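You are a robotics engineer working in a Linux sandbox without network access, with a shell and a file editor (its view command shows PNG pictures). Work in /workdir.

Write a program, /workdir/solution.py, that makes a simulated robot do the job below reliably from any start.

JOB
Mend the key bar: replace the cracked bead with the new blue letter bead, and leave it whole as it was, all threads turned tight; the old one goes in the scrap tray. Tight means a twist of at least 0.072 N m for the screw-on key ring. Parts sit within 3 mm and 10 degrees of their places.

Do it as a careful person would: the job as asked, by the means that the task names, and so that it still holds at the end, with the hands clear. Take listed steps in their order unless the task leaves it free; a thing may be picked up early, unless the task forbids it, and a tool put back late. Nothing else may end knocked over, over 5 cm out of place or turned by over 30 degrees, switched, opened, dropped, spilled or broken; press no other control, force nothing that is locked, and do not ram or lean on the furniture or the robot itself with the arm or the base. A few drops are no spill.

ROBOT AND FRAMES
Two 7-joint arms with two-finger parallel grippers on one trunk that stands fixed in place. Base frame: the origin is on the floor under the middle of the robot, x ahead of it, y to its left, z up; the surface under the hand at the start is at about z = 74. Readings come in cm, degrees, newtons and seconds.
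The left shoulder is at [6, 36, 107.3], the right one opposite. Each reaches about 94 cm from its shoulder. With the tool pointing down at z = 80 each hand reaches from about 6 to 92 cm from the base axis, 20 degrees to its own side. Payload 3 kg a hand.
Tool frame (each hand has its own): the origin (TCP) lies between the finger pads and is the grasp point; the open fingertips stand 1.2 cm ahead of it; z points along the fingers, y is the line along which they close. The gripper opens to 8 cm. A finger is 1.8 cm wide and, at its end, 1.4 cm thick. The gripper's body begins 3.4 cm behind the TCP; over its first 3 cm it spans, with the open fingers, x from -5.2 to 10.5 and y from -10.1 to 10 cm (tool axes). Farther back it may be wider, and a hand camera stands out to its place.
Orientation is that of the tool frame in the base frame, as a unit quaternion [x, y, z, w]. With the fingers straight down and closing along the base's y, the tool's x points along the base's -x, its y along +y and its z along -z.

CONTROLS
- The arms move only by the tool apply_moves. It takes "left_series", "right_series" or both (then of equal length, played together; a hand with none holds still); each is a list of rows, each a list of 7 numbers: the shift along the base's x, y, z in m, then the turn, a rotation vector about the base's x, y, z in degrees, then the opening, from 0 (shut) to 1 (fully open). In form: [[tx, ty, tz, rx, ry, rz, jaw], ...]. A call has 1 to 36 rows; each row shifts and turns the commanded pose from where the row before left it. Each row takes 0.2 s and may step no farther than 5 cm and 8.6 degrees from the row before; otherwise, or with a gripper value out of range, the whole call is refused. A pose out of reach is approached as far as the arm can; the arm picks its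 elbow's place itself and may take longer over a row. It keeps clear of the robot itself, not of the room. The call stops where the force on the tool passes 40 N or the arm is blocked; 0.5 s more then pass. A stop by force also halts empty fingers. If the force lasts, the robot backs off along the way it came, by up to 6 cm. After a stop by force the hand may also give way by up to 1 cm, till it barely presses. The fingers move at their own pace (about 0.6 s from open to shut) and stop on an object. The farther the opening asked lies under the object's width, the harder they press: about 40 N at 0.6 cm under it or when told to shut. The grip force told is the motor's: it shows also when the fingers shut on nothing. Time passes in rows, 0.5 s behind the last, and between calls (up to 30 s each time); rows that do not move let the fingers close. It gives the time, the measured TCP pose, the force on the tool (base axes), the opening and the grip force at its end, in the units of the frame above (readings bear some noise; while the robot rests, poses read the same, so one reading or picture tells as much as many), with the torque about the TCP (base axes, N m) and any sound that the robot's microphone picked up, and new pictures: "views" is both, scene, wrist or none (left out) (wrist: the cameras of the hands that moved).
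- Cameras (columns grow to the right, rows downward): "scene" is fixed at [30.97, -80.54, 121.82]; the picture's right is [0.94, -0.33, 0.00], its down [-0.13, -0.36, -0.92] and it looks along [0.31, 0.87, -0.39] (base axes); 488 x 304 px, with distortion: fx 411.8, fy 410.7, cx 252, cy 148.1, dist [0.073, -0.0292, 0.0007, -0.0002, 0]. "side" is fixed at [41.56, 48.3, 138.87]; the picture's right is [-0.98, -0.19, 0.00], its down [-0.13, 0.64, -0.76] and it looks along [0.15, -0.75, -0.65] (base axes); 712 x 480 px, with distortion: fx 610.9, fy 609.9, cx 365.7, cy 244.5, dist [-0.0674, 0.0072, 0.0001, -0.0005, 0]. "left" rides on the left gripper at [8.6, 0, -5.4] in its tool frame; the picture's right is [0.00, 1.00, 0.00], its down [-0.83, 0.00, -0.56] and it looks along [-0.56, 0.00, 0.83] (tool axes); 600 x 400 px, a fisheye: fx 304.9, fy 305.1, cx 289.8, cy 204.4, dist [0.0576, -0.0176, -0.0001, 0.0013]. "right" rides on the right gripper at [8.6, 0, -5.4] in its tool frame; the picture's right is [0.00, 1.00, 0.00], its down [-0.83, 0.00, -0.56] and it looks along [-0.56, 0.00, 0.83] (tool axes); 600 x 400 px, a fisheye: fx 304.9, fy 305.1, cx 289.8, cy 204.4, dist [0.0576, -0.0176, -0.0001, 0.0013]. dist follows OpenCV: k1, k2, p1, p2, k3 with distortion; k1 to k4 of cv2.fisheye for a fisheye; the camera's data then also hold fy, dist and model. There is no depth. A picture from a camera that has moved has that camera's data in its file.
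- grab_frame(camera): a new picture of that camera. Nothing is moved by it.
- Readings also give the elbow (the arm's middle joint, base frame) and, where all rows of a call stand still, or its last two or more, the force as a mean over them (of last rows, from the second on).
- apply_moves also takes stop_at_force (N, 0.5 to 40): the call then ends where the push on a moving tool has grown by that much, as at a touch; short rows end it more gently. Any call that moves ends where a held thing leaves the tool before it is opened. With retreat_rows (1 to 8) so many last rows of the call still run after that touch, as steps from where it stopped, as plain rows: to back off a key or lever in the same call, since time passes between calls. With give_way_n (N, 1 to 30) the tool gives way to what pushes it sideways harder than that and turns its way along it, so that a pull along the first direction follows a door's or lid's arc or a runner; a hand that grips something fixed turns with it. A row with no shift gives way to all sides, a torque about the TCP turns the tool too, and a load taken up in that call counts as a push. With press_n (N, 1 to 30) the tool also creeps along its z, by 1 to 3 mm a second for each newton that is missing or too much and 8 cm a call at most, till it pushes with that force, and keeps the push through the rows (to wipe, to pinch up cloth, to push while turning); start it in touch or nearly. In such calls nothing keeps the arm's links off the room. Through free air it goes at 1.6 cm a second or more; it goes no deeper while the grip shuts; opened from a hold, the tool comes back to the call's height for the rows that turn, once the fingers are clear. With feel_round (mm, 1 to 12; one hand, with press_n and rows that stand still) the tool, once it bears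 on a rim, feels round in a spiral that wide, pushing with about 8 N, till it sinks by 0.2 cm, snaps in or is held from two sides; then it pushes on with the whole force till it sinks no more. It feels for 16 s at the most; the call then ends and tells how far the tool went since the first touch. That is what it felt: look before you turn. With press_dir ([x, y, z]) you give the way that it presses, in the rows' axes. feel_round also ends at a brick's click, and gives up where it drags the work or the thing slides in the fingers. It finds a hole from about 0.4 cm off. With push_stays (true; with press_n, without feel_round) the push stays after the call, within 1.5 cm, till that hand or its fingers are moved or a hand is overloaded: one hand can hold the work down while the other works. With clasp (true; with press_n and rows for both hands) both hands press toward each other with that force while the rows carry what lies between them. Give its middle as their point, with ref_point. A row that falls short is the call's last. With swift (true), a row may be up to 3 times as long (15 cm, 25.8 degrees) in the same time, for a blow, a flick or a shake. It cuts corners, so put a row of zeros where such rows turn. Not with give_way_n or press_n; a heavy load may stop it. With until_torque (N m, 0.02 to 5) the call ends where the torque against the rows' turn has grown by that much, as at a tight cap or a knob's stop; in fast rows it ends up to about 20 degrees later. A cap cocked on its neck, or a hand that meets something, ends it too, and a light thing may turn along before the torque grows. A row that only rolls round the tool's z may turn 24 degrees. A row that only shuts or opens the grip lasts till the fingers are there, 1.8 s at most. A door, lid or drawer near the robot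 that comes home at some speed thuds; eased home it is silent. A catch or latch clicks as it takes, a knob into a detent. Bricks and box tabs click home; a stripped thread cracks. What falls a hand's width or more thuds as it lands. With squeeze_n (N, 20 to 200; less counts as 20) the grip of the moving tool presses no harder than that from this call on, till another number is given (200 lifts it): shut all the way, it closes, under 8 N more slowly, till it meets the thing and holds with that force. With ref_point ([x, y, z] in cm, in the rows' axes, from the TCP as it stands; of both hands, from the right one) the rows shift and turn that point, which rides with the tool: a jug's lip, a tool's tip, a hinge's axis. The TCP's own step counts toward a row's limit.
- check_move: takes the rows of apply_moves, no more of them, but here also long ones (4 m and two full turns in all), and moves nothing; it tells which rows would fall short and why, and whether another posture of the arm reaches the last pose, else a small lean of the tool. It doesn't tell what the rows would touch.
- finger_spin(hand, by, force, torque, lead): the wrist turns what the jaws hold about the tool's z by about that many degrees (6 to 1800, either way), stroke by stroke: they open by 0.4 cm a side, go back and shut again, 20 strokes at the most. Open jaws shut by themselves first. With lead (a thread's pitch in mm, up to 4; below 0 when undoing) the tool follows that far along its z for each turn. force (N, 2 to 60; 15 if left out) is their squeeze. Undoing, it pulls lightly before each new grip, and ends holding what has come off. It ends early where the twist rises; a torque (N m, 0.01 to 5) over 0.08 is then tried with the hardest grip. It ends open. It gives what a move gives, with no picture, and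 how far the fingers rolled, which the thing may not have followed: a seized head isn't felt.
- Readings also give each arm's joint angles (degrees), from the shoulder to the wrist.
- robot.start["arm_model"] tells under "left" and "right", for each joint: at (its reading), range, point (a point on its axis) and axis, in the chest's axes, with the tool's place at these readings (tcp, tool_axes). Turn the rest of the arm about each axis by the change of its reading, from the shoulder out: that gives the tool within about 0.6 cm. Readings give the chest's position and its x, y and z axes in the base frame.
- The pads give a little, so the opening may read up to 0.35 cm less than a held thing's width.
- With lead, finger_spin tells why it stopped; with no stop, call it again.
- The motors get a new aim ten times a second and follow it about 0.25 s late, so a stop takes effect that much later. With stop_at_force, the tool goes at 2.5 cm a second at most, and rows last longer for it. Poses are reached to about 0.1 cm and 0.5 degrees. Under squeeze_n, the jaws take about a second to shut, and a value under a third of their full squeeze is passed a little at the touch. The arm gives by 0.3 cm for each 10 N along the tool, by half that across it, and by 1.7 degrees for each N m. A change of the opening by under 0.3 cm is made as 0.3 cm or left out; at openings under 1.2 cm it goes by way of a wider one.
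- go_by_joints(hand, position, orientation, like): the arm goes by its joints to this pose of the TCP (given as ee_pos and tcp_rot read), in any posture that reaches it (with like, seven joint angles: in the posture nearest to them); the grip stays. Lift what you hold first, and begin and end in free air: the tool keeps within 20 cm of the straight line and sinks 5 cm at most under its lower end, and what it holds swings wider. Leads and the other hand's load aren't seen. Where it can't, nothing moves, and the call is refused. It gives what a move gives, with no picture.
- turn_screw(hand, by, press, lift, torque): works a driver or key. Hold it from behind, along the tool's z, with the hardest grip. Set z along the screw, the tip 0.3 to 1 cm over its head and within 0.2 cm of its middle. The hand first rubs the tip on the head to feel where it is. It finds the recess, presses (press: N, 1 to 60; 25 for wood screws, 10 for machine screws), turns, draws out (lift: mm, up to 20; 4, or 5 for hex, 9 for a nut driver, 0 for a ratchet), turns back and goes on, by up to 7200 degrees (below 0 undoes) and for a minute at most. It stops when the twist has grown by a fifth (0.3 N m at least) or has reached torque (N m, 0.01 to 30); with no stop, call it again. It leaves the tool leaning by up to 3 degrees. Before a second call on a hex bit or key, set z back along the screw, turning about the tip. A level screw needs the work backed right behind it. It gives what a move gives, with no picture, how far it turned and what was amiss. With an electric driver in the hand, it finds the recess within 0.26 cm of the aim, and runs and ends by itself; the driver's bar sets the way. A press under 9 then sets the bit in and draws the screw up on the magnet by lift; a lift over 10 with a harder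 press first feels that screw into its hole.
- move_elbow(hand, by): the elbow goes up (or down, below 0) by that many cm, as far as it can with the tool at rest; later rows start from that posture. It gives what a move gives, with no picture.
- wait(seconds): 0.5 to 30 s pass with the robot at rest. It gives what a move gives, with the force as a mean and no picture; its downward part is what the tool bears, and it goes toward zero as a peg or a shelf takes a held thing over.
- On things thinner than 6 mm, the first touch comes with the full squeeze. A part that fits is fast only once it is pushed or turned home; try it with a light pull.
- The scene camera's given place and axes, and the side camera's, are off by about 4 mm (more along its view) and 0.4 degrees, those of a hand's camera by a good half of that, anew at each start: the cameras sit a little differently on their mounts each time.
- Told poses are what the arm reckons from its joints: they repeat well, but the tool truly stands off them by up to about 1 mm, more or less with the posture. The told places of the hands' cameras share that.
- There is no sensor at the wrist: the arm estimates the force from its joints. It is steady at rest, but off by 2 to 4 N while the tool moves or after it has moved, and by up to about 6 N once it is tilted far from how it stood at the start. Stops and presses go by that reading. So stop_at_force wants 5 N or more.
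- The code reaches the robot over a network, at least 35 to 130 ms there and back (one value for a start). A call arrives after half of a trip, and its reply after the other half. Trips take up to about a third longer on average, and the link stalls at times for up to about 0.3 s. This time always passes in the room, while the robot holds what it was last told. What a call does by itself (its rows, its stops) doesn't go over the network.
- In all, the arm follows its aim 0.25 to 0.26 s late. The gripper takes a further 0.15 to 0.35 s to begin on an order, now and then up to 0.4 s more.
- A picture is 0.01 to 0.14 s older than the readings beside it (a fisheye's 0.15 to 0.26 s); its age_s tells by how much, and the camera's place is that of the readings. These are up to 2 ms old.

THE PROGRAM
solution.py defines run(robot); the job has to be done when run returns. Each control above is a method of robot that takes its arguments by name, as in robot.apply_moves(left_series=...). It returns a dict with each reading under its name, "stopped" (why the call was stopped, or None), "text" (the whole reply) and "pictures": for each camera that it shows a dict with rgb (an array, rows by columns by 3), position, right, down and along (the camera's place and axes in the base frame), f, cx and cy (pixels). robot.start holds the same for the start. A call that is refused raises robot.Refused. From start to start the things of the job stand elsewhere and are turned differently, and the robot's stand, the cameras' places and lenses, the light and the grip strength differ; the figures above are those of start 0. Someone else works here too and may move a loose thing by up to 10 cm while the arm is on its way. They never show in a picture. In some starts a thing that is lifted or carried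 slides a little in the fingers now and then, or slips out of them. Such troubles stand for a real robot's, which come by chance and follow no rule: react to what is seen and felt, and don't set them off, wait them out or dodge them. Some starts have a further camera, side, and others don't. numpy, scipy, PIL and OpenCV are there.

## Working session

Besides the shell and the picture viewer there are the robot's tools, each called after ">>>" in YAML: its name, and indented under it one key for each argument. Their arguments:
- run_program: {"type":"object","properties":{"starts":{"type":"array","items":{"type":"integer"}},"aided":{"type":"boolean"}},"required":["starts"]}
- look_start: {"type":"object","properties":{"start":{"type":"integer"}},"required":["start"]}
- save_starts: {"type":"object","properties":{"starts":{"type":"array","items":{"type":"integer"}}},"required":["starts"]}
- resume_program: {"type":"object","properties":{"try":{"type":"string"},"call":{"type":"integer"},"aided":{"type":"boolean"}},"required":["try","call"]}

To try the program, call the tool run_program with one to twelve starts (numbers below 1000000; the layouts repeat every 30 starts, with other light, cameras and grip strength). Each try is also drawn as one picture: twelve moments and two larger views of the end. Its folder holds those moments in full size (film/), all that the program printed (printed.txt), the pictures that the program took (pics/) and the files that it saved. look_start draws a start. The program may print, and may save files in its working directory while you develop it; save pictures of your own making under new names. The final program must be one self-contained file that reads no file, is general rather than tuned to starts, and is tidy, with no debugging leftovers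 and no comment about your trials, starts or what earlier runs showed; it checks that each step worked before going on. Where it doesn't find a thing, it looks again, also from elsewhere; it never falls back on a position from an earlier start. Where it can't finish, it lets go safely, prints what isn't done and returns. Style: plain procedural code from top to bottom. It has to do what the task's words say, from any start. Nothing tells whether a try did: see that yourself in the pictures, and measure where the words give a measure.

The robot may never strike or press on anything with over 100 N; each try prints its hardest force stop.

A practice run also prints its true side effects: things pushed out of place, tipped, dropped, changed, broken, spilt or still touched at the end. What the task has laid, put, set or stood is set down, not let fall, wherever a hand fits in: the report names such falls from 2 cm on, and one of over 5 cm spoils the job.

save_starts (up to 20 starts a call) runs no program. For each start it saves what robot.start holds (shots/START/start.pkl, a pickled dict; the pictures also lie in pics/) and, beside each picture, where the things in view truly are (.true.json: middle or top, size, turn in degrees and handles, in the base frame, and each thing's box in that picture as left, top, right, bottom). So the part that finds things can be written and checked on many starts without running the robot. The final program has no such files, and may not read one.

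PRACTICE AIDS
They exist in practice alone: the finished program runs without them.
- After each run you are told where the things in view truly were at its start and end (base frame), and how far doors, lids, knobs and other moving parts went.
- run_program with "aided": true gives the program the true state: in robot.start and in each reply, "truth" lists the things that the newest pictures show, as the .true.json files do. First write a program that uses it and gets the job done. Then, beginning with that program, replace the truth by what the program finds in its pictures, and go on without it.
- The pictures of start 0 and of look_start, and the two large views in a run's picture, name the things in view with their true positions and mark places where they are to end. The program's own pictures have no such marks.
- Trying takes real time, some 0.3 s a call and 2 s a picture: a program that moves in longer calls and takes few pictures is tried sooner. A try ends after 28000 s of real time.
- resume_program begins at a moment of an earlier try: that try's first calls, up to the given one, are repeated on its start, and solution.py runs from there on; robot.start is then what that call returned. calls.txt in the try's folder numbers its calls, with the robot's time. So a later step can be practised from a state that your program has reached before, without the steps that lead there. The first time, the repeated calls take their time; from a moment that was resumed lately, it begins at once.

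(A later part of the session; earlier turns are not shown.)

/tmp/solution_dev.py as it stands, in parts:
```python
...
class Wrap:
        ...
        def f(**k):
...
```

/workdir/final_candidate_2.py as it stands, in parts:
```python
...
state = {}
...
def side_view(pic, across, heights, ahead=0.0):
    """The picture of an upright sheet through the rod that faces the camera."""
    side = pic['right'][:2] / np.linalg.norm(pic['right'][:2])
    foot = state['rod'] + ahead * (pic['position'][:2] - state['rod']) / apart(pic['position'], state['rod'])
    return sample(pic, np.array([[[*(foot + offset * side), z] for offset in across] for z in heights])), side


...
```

>>> run_program:
  starts: [400,401,402,403,404,405,406,407,408,409,410,411]

```text
start 400: the program ran to its end; ended at 655 s after 440 calls; force stops 0; side effects: none; picture: runs/066_start400/film.png
truly, at the start (base frame, cm): bead bar middle [63.5, -6.5, 81.0], turned -90.0 degrees; flower bead middle [63.5, -6.5, 77.6], turned -90.0 degrees; letter bead middle [63.5, -6.5, 78.8], turned -90.0 degrees; letter bead middle [63.5, -6.5, 80.2], turned -90.0 degrees; letter bead middle [63.5, -6.5, 81.6], turned -90.0 degrees; letter bead middle [58.5, -12.2, 74.7], turned -167.0 degrees; letter bead middle [63.5, -6.5, 84.4], turned -90.0 degrees; star bead middle [63.6, -6.5, 85.5], turned -90.0 degrees; screw-on key ring middle [63.5, -6.6, 88.0], turned -90.0 degrees; cracked bead middle [63.5, -6.5, 83.0], turned -90.0 degrees; scrap tray top [61.5, 13.5, 74.4], turned -90.0 degrees; scrap tray middle [61.5, 13.5, 75.1], turned -90.0 degrees; spare bead middle [60.5, -19.6, 75.6], turned -89.0 degrees; spare bead middle [60.5, -28.8, 75.6], turned -86.0 degrees; felt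 bead board middle [60.5, -26.5, 74.5], turned -90.0 degrees; capsule cup middle [60.0, -44.0, 75.3], turned -90.0 degrees
truly, at the end (base frame, cm): bead bar middle [63.5, -6.5, 81.0], turned -90.0 degrees; flower bead middle [63.5, -6.6, 77.6], turned -90.0 degrees; letter bead middle [63.5, -6.6, 78.8], turned -90.0 degrees; letter bead middle [63.5, -6.6, 80.2], turned -90.0 degrees; letter bead middle [63.5, -6.6, 81.6], turned -90.0 degrees; letter bead middle [63.5, -6.6, 83.0], turned -89.0 degrees; letter bead middle [63.5, -6.6, 84.4], turned -89.0 degrees; star bead middle [63.5, -6.6, 85.5], turned -91.0 degrees; screw-on key ring middle [63.5, -6.6, 88.0], turned -86.0 degrees; cracked bead middle [61.4, 13.3, 75.1], turned 180.0 degrees; scrap tray top [61.5, 13.5, 74.4], turned -90.0 degrees; capsule cup middle [50.5, -44.0, 75.3], turned -90.0 degrees; capsule cup middle [49.5, -52.5, 75.3], turned -90.0 degrees; spare bead middle [60.5, -28.8, 75.6], turned -86.0 degrees; capsule cup middle [60.0, -44.0, 75.3], turned -90.0 degrees; felt bead board middle [60.5, -26.5, 74.5], turned -90.0 degrees
The key bar is mended.

start 401: the program ran to its end; ended at 779 s after 488 calls; force stops 0; side effects: none; picture: runs/066_start401/film.png
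truly, at the start (base frame, cm): flower bead middle [73.5, -6.5, 77.6], turned -90.0 degrees; letter bead middle [73.5, -6.5, 78.8], turned -90.0 degrees; letter bead middle [73.5, -6.5, 80.2], turned -90.0 degrees; letter bead middle [73.5, -6.5, 81.6], turned -90.0 degrees; letter bead middle [87.1, -0.7, 74.7], turned -139.0 degrees; letter bead middle [73.5, -6.5, 84.4], turned -90.0 degrees; star bead middle [73.6, -6.5, 85.5], turned -90.0 degrees; screw-on key ring middle [73.5, -6.6, 88.0], turned -90.0 degrees; cracked bead middle [73.5, -6.5, 83.0], turned -90.0 degrees; scrap tray top [71.5, 13.5, 74.4], turned -90.0 degrees; spare bead middle [70.5, -28.8, 75.6], turned -86.0 degrees; felt bead board middle [70.5, -26.5, 74.5], turned -90.0 degrees; capsule cup middle [60.5, -44.0, 75.3], turned -90.0 degrees; spare bead middle [70.5, -19.6, 75.6], turned -89.0 degrees; capsule cup middle [70.0, -44.0, 75.3], turned -90.0 degrees; capsule cup middle [59.5, -52.5, 75.3], turned -90.0 degrees
truly, at the end (base frame, cm): bead bar middle [73.5, -6.5, 81.0], turned -90.0 degrees; flower bead middle [73.5, -6.5, 77.6], turned -90.0 degrees; letter bead middle [73.5, -6.5, 78.8], turned -90.0 degrees; letter bead middle [73.5, -6.5, 80.2], turned -90.0 degrees; letter bead middle [73.5, -6.5, 81.6], turned -90.0 degrees; letter bead middle [73.5, -6.5, 83.0], turned 0.0 degrees; letter bead middle [73.5, -6.5, 84.4], turned -91.0 degrees; star bead middle [73.6, -6.5, 85.5], turned -90.0 degrees; screw-on key ring middle [73.5, -6.5, 88.0], turned -98.0 degrees; cracked bead middle [71.3, 13.6, 75.1], turned 180.0 degrees; scrap tray top [71.5, 13.5, 74.4], turned -90.0 degrees; capsule cup middle [60.5, -44.0, 75.3], turned -90.0 degrees; capsule cup middle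 [59.5, -52.5, 75.3], turned -90.0 degrees
The key bar is mended.

start 402: the program ran to its end; ended at 757 s after 482 calls; force stops 0; side effects: none; picture: runs/066_start402/film.png
truly, at the start (base frame, cm): bead bar middle [63.5, -16.5, 81.0], turned -90.0 degrees; flower bead middle [63.5, -16.5, 77.6], turned -90.0 degrees; letter bead middle [63.5, -16.5, 78.8], turned -90.0 degrees; letter bead middle [63.5, -16.5, 80.2], turned -90.0 degrees; letter bead middle [63.5, -16.5, 81.6], turned -90.0 degrees; letter bead middle [71.6, -17.7, 74.7], turned 71.0 degrees; letter bead middle [63.5, -16.5, 84.4], turned -90.0 degrees; star bead middle [63.6, -16.5, 85.5], turned -90.0 degrees; screw-on key ring middle [63.5, -16.6, 88.0], turned -90.0 degrees; cracked bead middle [63.5, -16.5, 83.0], turned -90.0 degrees; scrap tray top [61.5, 3.5, 74.4], turned -90.0 degrees; spare bead middle [60.5, -38.8, 75.6], turned -86.0 degrees; spare bead middle [60.5, -29.6, 75.6], turned -89.0 degrees; felt bead board middle [60.5, -36.5, 74.5], turned -90.0 degrees; capsule cup middle [50.5, -54.0, 75.3], turned -90.0 degrees; capsule cup middle [60.0, -54.0, 75.3], turned -90.0 degrees
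truly, at the end (base frame, cm): bead bar middle [63.5, -16.5, 81.0], turned -92.0 degrees; flower bead middle [63.5, -16.5, 77.6], turned -88.0 degrees; letter bead middle [63.5, -16.5, 78.8], turned -88.0 degrees; letter bead middle [63.5, -16.5, 80.2], turned -88.0 degrees; letter bead middle [63.5, -16.5, 81.6], turned -88.0 degrees; letter bead middle [63.5, -16.6, 83.0], turned 1.0 degrees; letter bead middle [63.5, -16.6, 84.4], turned -89.0 degrees; star bead middle [63.7, -16.6, 85.5], turned -92.0 degrees; screw-on key ring middle [63.5, -16.6, 88.0], turned -99.0 degrees; cracked bead middle [61.3, 3.5, 75.1], turned 179.0 degrees; scrap tray top [61.5, 3.5, 74.4], turned -90.0 degrees; spare bead middle [60.5, -38.8, 75.6], turned -86.0 degrees; spare bead middle [60.5, -29.6, 75.6], turned -89.0 degrees; felt bead board middle [60.5, -36.5, 74.5], turned -90.0 degrees; capsule cup middle [50.5, -54.0, 75.3], turned -90.0 degrees; capsule cup middle [60.0, -54.0, 75.3], turned -90.0 degrees
The key bar is mended.

start 403: the program ran to its end; ended at 696 s after 436 calls; force stops 0; side effects: none; picture: runs/066_start403/film.png
truly, at the start (base frame, cm): bead bar middle [73.5, -1.5, 81.0], turned -90.0 degrees; flower bead middle [73.5, -1.5, 77.6], turned -90.0 degrees; letter bead middle [73.5, -1.5, 78.8], turned -90.0 degrees; letter bead middle [73.5, -1.5, 80.2], turned -90.0 degrees; letter bead middle [73.5, -1.5, 81.6], turned -90.0 degrees; letter bead middle [64.6, -8.2, 74.7], turned 110.0 degrees; letter bead middle [73.5, -1.5, 84.4], turned -90.0 degrees; star bead middle [73.6, -1.5, 85.5], turned -90.0 degrees; screw-on key ring middle [73.5, -1.6, 88.0], turned -90.0 degrees; cracked bead middle [73.5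, -1.5, 83.0], turned -90.0 degrees; scrap tray top [71.5, 18.5, 74.4], turned -90.0 degrees; spare bead middle [70.5, -23.8, 75.6], turned -86.0 degrees; spare bead middle [70.5, -14.6, 75.6], turned -89.0 degrees; felt bead board middle [70.5, -21.5, 74.5], turned -90.0 degrees; scrap tray middle [71.5, 18.5, 75.1], turned -90.0 degrees; capsule cup middle [60.5, -39.0, 75.3], turned -90.0 degrees
truly, at the end (base frame, cm): bead bar middle [73.5, -1.6, 81.0], turned -90.0 degrees; flower bead middle [73.5, -1.6, 77.6], turned -91.0 degrees; letter bead middle [73.5, -1.6, 78.8], turned -91.0 degrees; letter bead middle [73.5, -1.6, 80.2], turned -91.0 degrees; letter bead middle [73.5, -1.6, 81.6], turned -91.0 degrees; letter bead middle [73.5, -1.6, 83.0], turned 179.0 degrees; letter bead middle [73.5, -1.6, 84.4], turned -90.0 degrees; star bead middle [73.7, -1.6, 85.5], turned -92.0 degrees; screw-on key ring middle [73.5, -1.6, 88.0], turned -88.0 degrees; cracked bead middle [71.4, 18.5, 75.1], turned -150.0 degrees; scrap tray top [71.5, 18.5, 74.4], turned -90.0 degrees; capsule cup middle [60.5, -39.0, 75.3], turned -90.0 degrees; capsule cup middle [59.5, -47.5, 75.3], turned -90.0 degrees; capsule cup middle [70.0, -39.0, 75.3], turned -90.0 degrees
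The key bar is mended.

start 404: the program ran to its end; ended at 676 s after 457 calls; force stops 0; side effects: none; picture: runs/066_start404/film.png
truly, at the start (base frame, cm): bead bar middle [73.5, -1.5, 81.0], turned -90.0 degrees; flower bead middle [73.5, -1.5, 77.6], turned -90.0 degrees; letter bead middle [73.5, -1.5, 78.8], turned -90.0 degrees; letter bead middle [73.5, -1.5, 80.2], turned -90.0 degrees; letter bead middle [73.5, -1.5, 81.6], turned -90.0 degrees; letter bead middle [83.3, 3.5, 74.7], turned -137.0 degrees; letter bead middle [73.5, -1.5, 84.4], turned -90.0 degrees; star bead middle [73.6, -1.5, 85.5], turned -90.0 degrees; screw-on key ring middle [73.5, -1.6, 88.0], turned -90.0 degrees; cracked bead middle [73.5, -1.5, 83.0], turned -90.0 degrees; scrap tray top [71.5, 18.5, 74.4], turned -90.0 degrees; scrap tray middle [71.5, 18.5, 75.1], turned -90.0 degrees; spare bead middle [70.5, -23.8, 75.6], turned -86.0 degrees; spare bead middle [70.5, -14.6, 75.6], turned -89.0 degrees; felt bead board middle [70.5, -21.5, 74.5], turned -90.0 degrees; capsule cup middle [60.5, -39.0, 75.3], turned -90.0 degrees
truly, at the end (base frame, cm): bead bar middle [73.5, -1.5, 81.0], turned -91.0 degrees; flower bead middle [73.5, -1.5, 77.6], turned -91.0 degrees; letter bead middle [73.5, -1.5, 78.8], turned -91.0 degrees; letter bead middle [73.5, -1.5, 80.2], turned -92.0 degrees; letter bead middle [73.5, -1.5, 81.6], turned -92.0 degrees; letter bead middle [73.5, -1.5, 83.0], turned -89.0 degrees; letter bead middle [73.5, -1.5, 84.4], turned -90.0 degrees; star bead middle [73.5, -1.5, 85.5], turned -89.0 degrees; screw-on key ring middle [73.5, -1.5, 88.0], turned -91.0 degrees; cracked bead middle [71.3, 18.5,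 75.1], turned -156.0 degrees; scrap tray top [71.5, 18.5, 74.4], turned -90.0 degrees; capsule cup middle [60.5, -39.0, 75.3], turned -90.0 degrees; capsule cup middle [59.5, -47.5, 75.3], turned -90.0 degrees; capsule cup middle [70.0, -39.0, 75.3], turned -90.0 degrees
The key bar is mended.

start 405: the program ran to its end; ended at 662 s after 443 calls; force stops 0; side effects: none; picture: runs/066_start405/film.png
truly, at the start (base frame, cm): bead bar middle [63.5, -16.5, 81.0], turned -90.0 degrees; flower bead middle [63.5, -16.5, 77.6], turned -90.0 degrees; letter bead middle [63.5, -16.5, 78.8], turned -90.0 degrees; letter bead middle [63.5, -16.5, 80.2], turned -90.0 degrees; letter bead middle [63.5, -16.5, 81.6], turned -90.0 degrees; letter bead middle [59.7, -30.9, 75.6], turned -159.0 degrees; letter bead middle [63.5, -16.5, 84.4], turned -90.0 degrees; star bead middle [63.6, -16.5, 85.5], turned -90.0 degrees; screw-on key ring middle [63.5, -16.6, 88.0], turned -90.0 degrees; cracked bead middle [63.5, -16.5, 83.0], turned -90.0 degrees; scrap tray top [61.5, 3.5, 74.4], turned -90.0 degrees; scrap tray middle [61.5, 3.5, 75.1], turned -90.0 degrees; spare bead middle [56.7, -42.3, 75.6], turned -86.0 degrees; felt bead board middle [56.7, -40.0, 74.5], turned -90.0 degrees; spare bead middle [56.8, -33.1, 75.6], turned -89.0 degrees; capsule cup middle [50.5, -54.0, 75.3], turned -90.0 degrees
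truly, at the end (base frame, cm): bead bar middle [63.5, -16.5, 81.0], turned -89.0 degrees; flower bead middle [63.5, -16.5, 77.6], turned -89.0 degrees; letter bead middle [63.5, -16.5, 78.8], turned -89.0 degrees; letter bead middle [63.5, -16.5, 80.2], turned -89.0 degrees; letter bead middle [63.5, -16.5, 81.6], turned -89.0 degrees; letter bead middle [63.5, -16.5, 83.0], turned -90.0 degrees; letter bead middle [63.5, -16.6, 84.4], turned -90.0 degrees; star bead middle [63.6, -16.5, 85.5], turned -89.0 degrees; screw-on key ring middle [63.5, -16.6, 88.0], turned -86.0 degrees; cracked bead middle [61.5, 3.5, 75.1], turned -180.0 degrees; scrap tray top [61.5, 3.5, 74.4], turned -90.0 degrees; spare bead middle [56.8, -33.1, 75.6], turned -89.0 degrees; spare bead middle [56.7, -42.3, 75.6], turned -86.0 degrees; felt bead board middle [56.7, -40.0, 74.5], turned -90.0 degrees; capsule cup middle [50.5, -54.0, 75.3], turned -90.0 degrees; capsule cup middle [60.0, -54.0, 75.3], turned -90.0 degrees
The key bar is mended.

start 406: the program ran to its end; ended at 746 s after 497 calls; force stops 0; side effects: none; picture: runs/066_start406/film.png
truly, at the start (base frame, cm): bead bar middle [68.5, -6.5, 81.0], turned -90.0 degrees; flower bead middle [68.5, -6.5, 77.6], turned -90.0 degrees; letter bead middle [68.5, -6.5, 78.8], turned -90.0 degrees; letter bead middle [68.5, -6.5, 80.2], turned -90.0 degrees; letter bead middle [68.5, -6.5, 81.6], turned -90.0 degrees; letter bead middle [73.7, -4.0, 74.7], turned 67.0 degrees; letter bead middle [68.5, -6.5, 84.4], turned -90.0 degrees; star bead middle [68.6, -6.5, 85.5], turned -90.0 degrees; screw-on key ring middle [68.5, -6.6, 88.0], turned -90.0 degrees; cracked bead middle [68.5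, -6.5, 83.0], turned -90.0 degrees; scrap tray top [66.5, 13.5, 74.4], turned -90.0 degrees; spare bead middle [65.5, -19.6, 75.6], turned -89.0 degrees; spare bead middle [65.5, -28.8, 75.6], turned -86.0 degrees; felt bead board middle [65.5, -26.5, 74.5], turned -90.0 degrees; capsule cup middle [55.5, -44.0, 75.3], turned -90.0 degrees; capsule cup middle [65.0, -44.0, 75.3], turned -90.0 degrees
truly, at the end (base frame, cm): bead bar middle [68.5, -6.5, 81.0], turned -90.0 degrees; flower bead middle [68.5, -6.5, 77.6], turned -89.0 degrees; letter bead middle [68.5, -6.5, 78.8], turned -89.0 degrees; letter bead middle [68.5, -6.5, 80.2], turned -89.0 degrees; letter bead middle [68.5, -6.5, 81.6], turned -89.0 degrees; letter bead middle [68.5, -6.5, 83.0], turned -180.0 degrees; letter bead middle [68.5, -6.5, 84.4], turned -90.0 degrees; star bead middle [68.6, -6.5, 85.5], turned -92.0 degrees; screw-on key ring middle [68.5, -6.6, 88.0], turned -94.0 degrees; cracked bead middle [66.4, 13.6, 75.1], turned -180.0 degrees; scrap tray top [66.5, 13.5, 74.4], turned -90.0 degrees; capsule cup middle [55.5, -44.0, 75.3], turned -90.0 degrees; capsule cup middle [54.5, -52.5, 75.3], turned -90.0 degrees; spare bead middle [65.5, -28.8, 75.6], turned -86.0 degrees; capsule cup middle [65.0, -44.0, 75.3], turned -90.0 degrees; felt bead board middle [65.5, -26.5, 74.5], turned -90.0 degrees
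The key bar is mended.

start 407: the program ran to its end; ended at 698 s after 459 calls; force stops 0; side effects: none; picture: runs/066_start407/film.png
truly, at the start (base frame, cm): flower bead middle [58.5, -11.5, 77.6], turned -90.0 degrees; letter bead middle [58.5, -11.5, 78.8], turned -90.0 degrees; letter bead middle [58.5, -11.5, 80.2], turned -90.0 degrees; letter bead middle [58.5, -11.5, 81.6], turned -90.0 degrees; letter bead middle [58.1, -18.6, 74.7], turned 171.0 degrees; letter bead middle [58.5, -11.5, 84.4], turned -90.0 degrees; star bead middle [58.6, -11.5, 85.5], turned -90.0 degrees; screw-on key ring middle [58.5, -11.6, 88.0], turned -90.0 degrees; cracked bead middle [58.5, -11.5, 83.0], turned -90.0 degrees; scrap tray top [56.5, 8.5, 74.4], turned -90.0 degrees; scrap tray middle [56.5, 8.5, 75.1], turned -90.0 degrees; spare bead middle [55.5, -33.8, 75.6], turned -86.0 degrees; felt bead board middle [55.5, -31.5, 74.5], turned -90.0 degrees; capsule cup middle [55.0, -49.0, 75.3], turned -90.0 degrees; spare bead middle [55.5, -24.6, 75.6], turned -89.0 degrees; capsule cup middle [45.5, -49.0, 75.3], turned -90.0 degrees
truly, at the end (base frame, cm): flower bead middle [58.4, -11.6, 77.6], turned -89.0 degrees; letter bead middle [58.4, -11.6, 78.8], turned -89.0 degrees; letter bead middle [58.4, -11.6, 80.2], turned -89.0 degrees; letter bead middle [58.4, -11.6, 81.6], turned -89.0 degrees; letter bead middle [58.5, -11.5, 83.0], turned 91.0 degrees; letter bead middle [58.5, -11.5, 84.4], turned -90.0 degrees; star bead middle [58.7, -11.6, 85.5], turned -90.0 degrees; screw-on key ring middle [58.5, -11.6, 88.0], turned -87.0 degrees; cracked bead middle [56.2, 8.4, 75.1], turned -180.0 degrees; scrap tray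 top [56.5, 8.5, 74.4], turned -90.0 degrees; spare bead middle [55.5, -33.8, 75.6], turned -86.0 degrees; capsule cup middle [45.5, -49.0, 75.3], turned -90.0 degrees; felt bead board middle [55.5, -31.5, 74.5], turned -90.0 degrees; spare bead middle [55.5, -24.6, 75.6], turned -89.0 degrees; capsule cup middle [55.0, -49.0, 75.3], turned -90.0 degrees; capsule cup middle [44.5, -57.5, 75.3], turned -90.0 degrees
The key bar is mended.

start 408: the program ran to its end; ended at 658 s after 435 calls; force stops 0; side effects: none; picture: runs/066_start408/film.png
truly, at the start (base frame, cm): bead bar middle [73.5, -1.5, 81.0], turned -90.0 degrees; flower bead middle [73.5, -1.5, 77.6], turned -90.0 degrees; letter bead middle [73.5, -1.5, 78.8], turned -90.0 degrees; letter bead middle [73.5, -1.5, 80.2], turned -90.0 degrees; letter bead middle [73.5, -1.5, 81.6], turned -90.0 degrees; letter bead middle [63.5, -3.1, 74.7], turned -93.0 degrees; letter bead middle [73.5, -1.5, 84.4], turned -90.0 degrees; star bead middle [73.6, -1.5, 85.5], turned -90.0 degrees; screw-on key ring middle [73.5, -1.6, 88.0], turned -90.0 degrees; cracked bead middle [73.5, -1.5, 83.0], turned -90.0 degrees; scrap tray top [71.5, 18.5, 74.4], turned -90.0 degrees; spare bead middle [70.5, -14.6, 75.6], turned -89.0 degrees; spare bead middle [70.5, -23.8, 75.6], turned -86.0 degrees; felt bead board middle [70.5, -21.5, 74.5], turned -90.0 degrees; capsule cup middle [60.5, -39.0, 75.3], turned -90.0 degrees; capsule cup middle [70.0, -39.0, 75.3], turned -90.0 degrees
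truly, at the end (base frame, cm): bead bar middle [73.5, -1.5, 81.0], turned -91.0 degrees; flower bead middle [73.5, -1.5, 77.6], turned -91.0 degrees; letter bead middle [73.5, -1.5, 78.8], turned -91.0 degrees; letter bead middle [73.5, -1.5, 80.2], turned -91.0 degrees; letter bead middle [73.5, -1.5, 81.6], turned -91.0 degrees; letter bead middle [73.5, -1.5, 83.0], turned -1.0 degrees; letter bead middle [73.5, -1.5, 84.4], turned -91.0 degrees; star bead middle [73.6, -1.5, 85.5], turned -89.0 degrees; screw-on key ring middle [73.5, -1.5, 88.0], turned -93.0 degrees; cracked bead middle [71.3, 18.5, 75.1], turned -151.0 degrees; scrap tray top [71.5, 18.5, 74.4], turned -90.0 degrees; capsule cup middle [60.5, -39.0, 75.3], turned -90.0 degrees; capsule cup middle [59.5, -47.5, 75.3], turned -90.0 degrees; capsule cup middle [70.0, -39.0, 75.3], turned -90.0 degrees
The key bar is mended.

start 409: the program ran to its end; ended at 639 s after 418 calls; force stops 0; side effects: none; picture: runs/066_start409/film.png
truly, at the start (base frame, cm): flower bead middle [63.5, -6.5, 77.6], turned -90.0 degrees; letter bead middle [63.5, -6.5, 78.8], turned -90.0 degrees; letter bead middle [63.5, -6.5, 80.2], turned -90.0 degrees; letter bead middle [63.5, -6.5, 81.6], turned -90.0 degrees; letter bead middle [50.4, -34.0, 75.6], turned 150.0 degrees; letter bead middle [63.5, -6.5, 84.4], turned -90.0 degrees; star bead middle [63.6, -6.5, 85.5], turned -90.0 degrees; screw-on key ring middle [63.5, -6.6, 88.0], turned -90.0 degrees; cracked bead middle [63.5, -6.5, 83.0], turned -90.0 degrees; scrap tray top [61.5, 13.5, 74.4], turned -90.0 degrees; spare bead middle [51.9, -21.1, 75.6], turned -93.0 degrees; spare bead middle [51.3, -30.3, 75.6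], turned -90.0 degrees; felt bead board middle [51.5, -28.0, 74.5], turned -94.0 degrees; capsule cup middle [50.5, -44.0, 75.3], turned -90.0 degrees; scrap tray middle [61.5, 13.5, 75.1], turned -90.0 degrees; capsule cup middle [60.0, -44.0, 75.3], turned -90.0 degrees
truly, at the end (base frame, cm): flower bead middle [63.5, -6.5, 77.6], turned -90.0 degrees; letter bead middle [63.5, -6.5, 78.8], turned -90.0 degrees; letter bead middle [63.5, -6.5, 80.2], turned -90.0 degrees; letter bead middle [63.5, -6.5, 81.6], turned -90.0 degrees; letter bead middle [63.5, -6.5, 83.0], turned 179.0 degrees; letter bead middle [63.5, -6.5, 84.4], turned -91.0 degrees; star bead middle [63.7, -6.5, 85.5], turned -90.0 degrees; screw-on key ring middle [63.5, -6.6, 88.0], turned -93.0 degrees; cracked bead middle [61.3, 13.4, 75.1], turned 180.0 degrees; scrap tray top [61.5, 13.5, 74.4], turned -90.0 degrees; spare bead middle [51.3, -30.3, 75.6], turned -90.0 degrees; capsule cup middle [50.5, -44.0, 75.3], turned -90.0 degrees; felt bead board middle [51.5, -28.0, 74.5], turned -94.0 degrees; spare bead middle [51.9, -21.1, 75.6], turned -93.0 degrees; capsule cup middle [49.5, -52.5, 75.3], turned -90.0 degrees; capsule cup middle [60.0, -44.0, 75.3], turned -90.0 degrees
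The key bar is mended.

start 410: the program ran to its end; ended at 718 s after 469 calls; force stops 0; side effects: none; picture: runs/066_start410/film.png
truly, at the start (base frame, cm): flower bead middle [73.5, -11.5, 77.6], turned -90.0 degrees; letter bead middle [73.5, -11.5, 78.8], turned -90.0 degrees; letter bead middle [73.5, -11.5, 80.2], turned -90.0 degrees; letter bead middle [73.5, -11.5, 81.6], turned -90.0 degrees; letter bead middle [66.5, -13.4, 74.7], turned -115.0 degrees; letter bead middle [73.5, -11.5, 84.4], turned -90.0 degrees; star bead middle [73.6, -11.5, 85.5], turned -90.0 degrees; screw-on key ring middle [73.5, -11.6, 88.0], turned -90.0 degrees; cracked bead middle [73.5, -11.5, 83.0], turned -90.0 degrees; scrap tray top [71.5, 8.5, 74.4], turned -90.0 degrees; scrap tray middle [71.5, 8.5, 75.1], turned -90.0 degrees; capsule cup middle [60.5, -49.0, 75.3], turned -90.0 degrees; spare bead middle [70.5, -33.8, 75.6], turned -86.0 degrees; spare bead middle [70.5, -24.6, 75.6], turned -89.0 degrees; felt bead board middle [70.5, -31.5, 74.5], turned -90.0 degrees
truly, at the end (base frame, cm): flower bead middle [73.5, -11.5, 77.6], turned -90.0 degrees; letter bead middle [73.5, -11.5, 78.8], turned -90.0 degrees; letter bead middle [73.5, -11.5, 80.2], turned -90.0 degrees; letter bead middle [73.5, -11.5, 81.6], turned -90.0 degrees; letter bead middle [73.5, -11.5, 83.0], turned 0.0 degrees; letter bead middle [73.5, -11.5, 84.4], turned 0.0 degrees; star bead middle [73.7, -11.5, 85.5], turned -93.0 degrees; screw-on key ring middle [73.5, -11.5, 88.0], turned -88.0 degrees; cracked bead middle [71.3, 8.5, 75.1], turned 180.0 degrees; scrap tray top [71.5, 8.5, 74.4], turned -90.0 degrees; capsule cup middle [60.5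, -49.0, 75.3], turned -90.0 degrees; capsule cup middle [59.5, -57.5, 75.3], turned -90.0 degrees; spare bead middle [70.5, -33.8, 75.6], turned -86.0 degrees
The key bar is mended.

start 411: the program ran to its end; ended at 756 s after 507 calls; force stops 0; side effects: none; picture: runs/066_start411/film.png
truly, at the start (base frame, cm): bead bar middle [63.5, -6.5, 81.0], turned -90.0 degrees; flower bead middle [63.5, -6.5, 77.6], turned -90.0 degrees; letter bead middle [63.5, -6.5, 78.8], turned -90.0 degrees; letter bead middle [63.5, -6.5, 80.2], turned -90.0 degrees; letter bead middle [63.5, -6.5, 81.6], turned -90.0 degrees; letter bead middle [70.9, 1.5, 74.7], turned 103.0 degrees; letter bead middle [63.5, -6.5, 84.4], turned -90.0 degrees; star bead middle [63.6, -6.5, 85.5], turned -90.0 degrees; screw-on key ring middle [63.5, -6.6, 88.0], turned -90.0 degrees; cracked bead middle [63.5, -6.5, 83.0], turned -90.0 degrees; scrap tray top [61.5, 13.5, 74.4], turned -90.0 degrees; spare bead middle [60.5, -28.8, 75.6], turned -86.0 degrees; spare bead middle [60.5, -19.6, 75.6], turned -89.0 degrees; felt bead board middle [60.5, -26.5, 74.5], turned -90.0 degrees; capsule cup middle [50.5, -44.0, 75.3], turned -90.0 degrees; capsule cup middle [60.0, -44.0, 75.3], turned -90.0 degrees
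truly, at the end (base frame, cm): bead bar middle [63.5, -6.5, 81.0], turned -91.0 degrees; flower bead middle [63.5, -6.5, 77.6], turned -92.0 degrees; letter bead middle [63.5, -6.5, 78.8], turned -92.0 degrees; letter bead middle [63.5, -6.5, 80.2], turned -92.0 degrees; letter bead middle [63.5, -6.5, 81.6], turned -92.0 degrees; letter bead middle [63.5, -6.5, 83.0], turned 180.0 degrees; letter bead middle [63.5, -6.5, 84.4], turned 1.0 degrees; star bead middle [63.6, -6.5, 85.5], turned -90.0 degrees; screw-on key ring middle [63.5, -6.6, 88.0], turned -92.0 degrees; cracked bead middle [61.5, 13.4, 75.1], turned 180.0 degrees; scrap tray top [61.5, 13.5, 74.4], turned -90.0 degrees; capsule cup middle [50.5, -44.0, 75.3], turned -90.0 degrees; capsule cup middle [49.5, -52.5, 75.3], turned -90.0 degrees; spare bead middle [60.5, -28.8, 75.6], turned -86.0 degrees; capsule cup middle [60.0, -44.0, 75.3], turned -90.0 degrees; felt bead board middle [60.5, -26.5, 74.5], turned -90.0 degrees
The key bar is mended.
```

View /workdir/runs/066_start410/film.png

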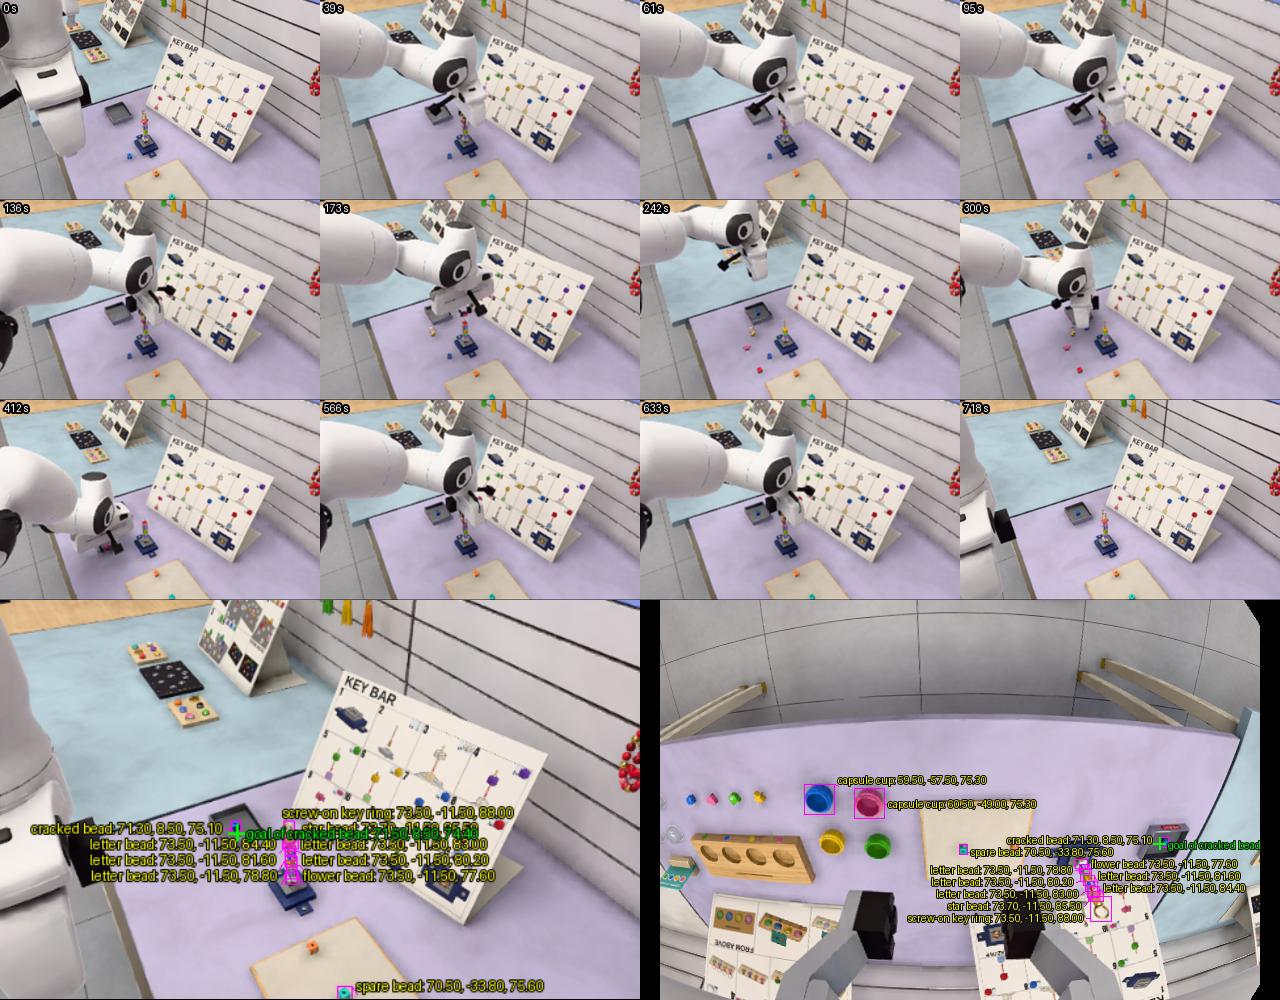

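```bash
cd /workdir; ls runs/066_start410 runs/066_start410/film; ls runs/066_start410/pics | tail -6; ls runs/066_start410/pics | head -12; cat mont.py
```

```text
runs/066_start410:
calls.txt
film
film.png
pics
printed.txt
solution.py

runs/066_start410/film:
00_0s.png
01_39s.png
02_61s.png
03_95s.png
04_136s.png
05_173s.png
06_242s.png
07_300s.png
08_412s.png
09_566s.png
10_633s.png
11_718s.png
499_right.json
499_right.png
516_right.json
516_right.png
518_right.json
518_right.png
000_left.json
000_left.png
000_right.json
000_right.png
000_scene.json
000_scene.png
000_side.json
000_side.png
005_right.json
005_right.png
007_right.json
007_right.png
import sys
from PIL import Image, ImageDraw
# usage: mont.py out cols scale crop(x0,y0,x1,y1 or -) files...
out,cols,sc,crop=sys.argv[1],int(sys.argv[2]),float(sys.argv[3]),sys.argv[4]
ims=[]
for f in sys.argv[5:]:
    a=Image.open(f).convert('RGB')
    if crop!='-': a=a.crop(tuple(int(x) for x in crop.split(',')))
    a=a.resize((int(a.width*sc),int(a.height*sc)),Image.BICUBIC)
    ImageDraw.Draw(a).text((3,3),'/'.join(f.split('/')[-3::2])[:40],fill=(255,255,0))
    ims.append(a)
w=max(a.width for a in ims);h=max(a.height for a in ims)
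c=Image.new('RGB',(w*cols,h*((len(ims)+cols-1)//cols)))
for i,a in enumerate(ims): c.paste(a,((i%cols)*w,(i//cols)*h))
c.save(out)
```

```bash
cd /workdir && cat > dev/endsheet.py <<'E'
import sys,glob,json,numpy as np,cv2
sys.path.insert(0,'/workdir')
from PIL import Image, ImageDraw
import final_candidate_2 as S
def load(f):
    j=json.load(open(f[:-3]+'json')); j={k:(np.array(v) if isinstance(v,list) else v) for k,v in j.items()}
    j['rgb']=np.array(Image.open(f).convert('RGB')); j['image']=j['rgb'].astype(np.float32); return j
cols=[]
for d in sorted(glob.glob(f'runs/{sys.argv[1]}_start*')):
    fs=sorted(glob.glob(d+'/pics/*_right.png'),key=lambda f:int(f.split('/')[-1].split('_')[0]))
    last=[load(f) for f in fs[-2:]]
    tcp=lambda p: p['position']
    # the rod lies under the TCP of the last two pictures
    rod=np.mean([p['position'][:2]+8.6*np.array([-p['right'][1],p['right'][0]])*s for p in last for s in [np.sign(np.array([-p['right'][1],p['right'][0]])@p['along'][:2])]],axis=0)
    S.state['rod']=rod
    first=[p for p in map(load,fs[:16]) if p['position'][2]<101][:2]
    strips=[S.side_view(p,np.arange(-1.5,1.5,.035),np.arange(90.8,76.5,-.035),.7)[0] for p in (first[0],*last)]
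    im=Image.fromarray(np.hstack(strips).clip(0,255).astype(np.uint8)); ImageDraw.Draw(im).text((2,2),d[9:],fill=(0,0,0)); cols.append(np.pad(np.array(im),((0,4),(0,6),(0,0))))
while len(cols)%6: cols.append(cols[0]*0)
Image.fromarray(np.vstack([np.hstack(cols[i:i+6]) for i in range(0,len(cols),6)])).save('v/end.png')
E
cat runs/066_start410/pics/518_right.json | head -c 600; python3 dev/endsheet.py 066
```

```text
{"position": [73.49, -20.02, 98.11], "right": [-1.0, 0.0035, 0.0005], "down": [0.0031, 0.8263, 0.5632], "along": [0.0015, 0.5633, -0.8263], "f": 304.9, "cx": 289.8, "cy": 204.4, "fy": 305.1, "dist": [0.0576, -0.0176, -0.0001, 0.0013], "model": "fisheye", "age_s": 0.162}
```

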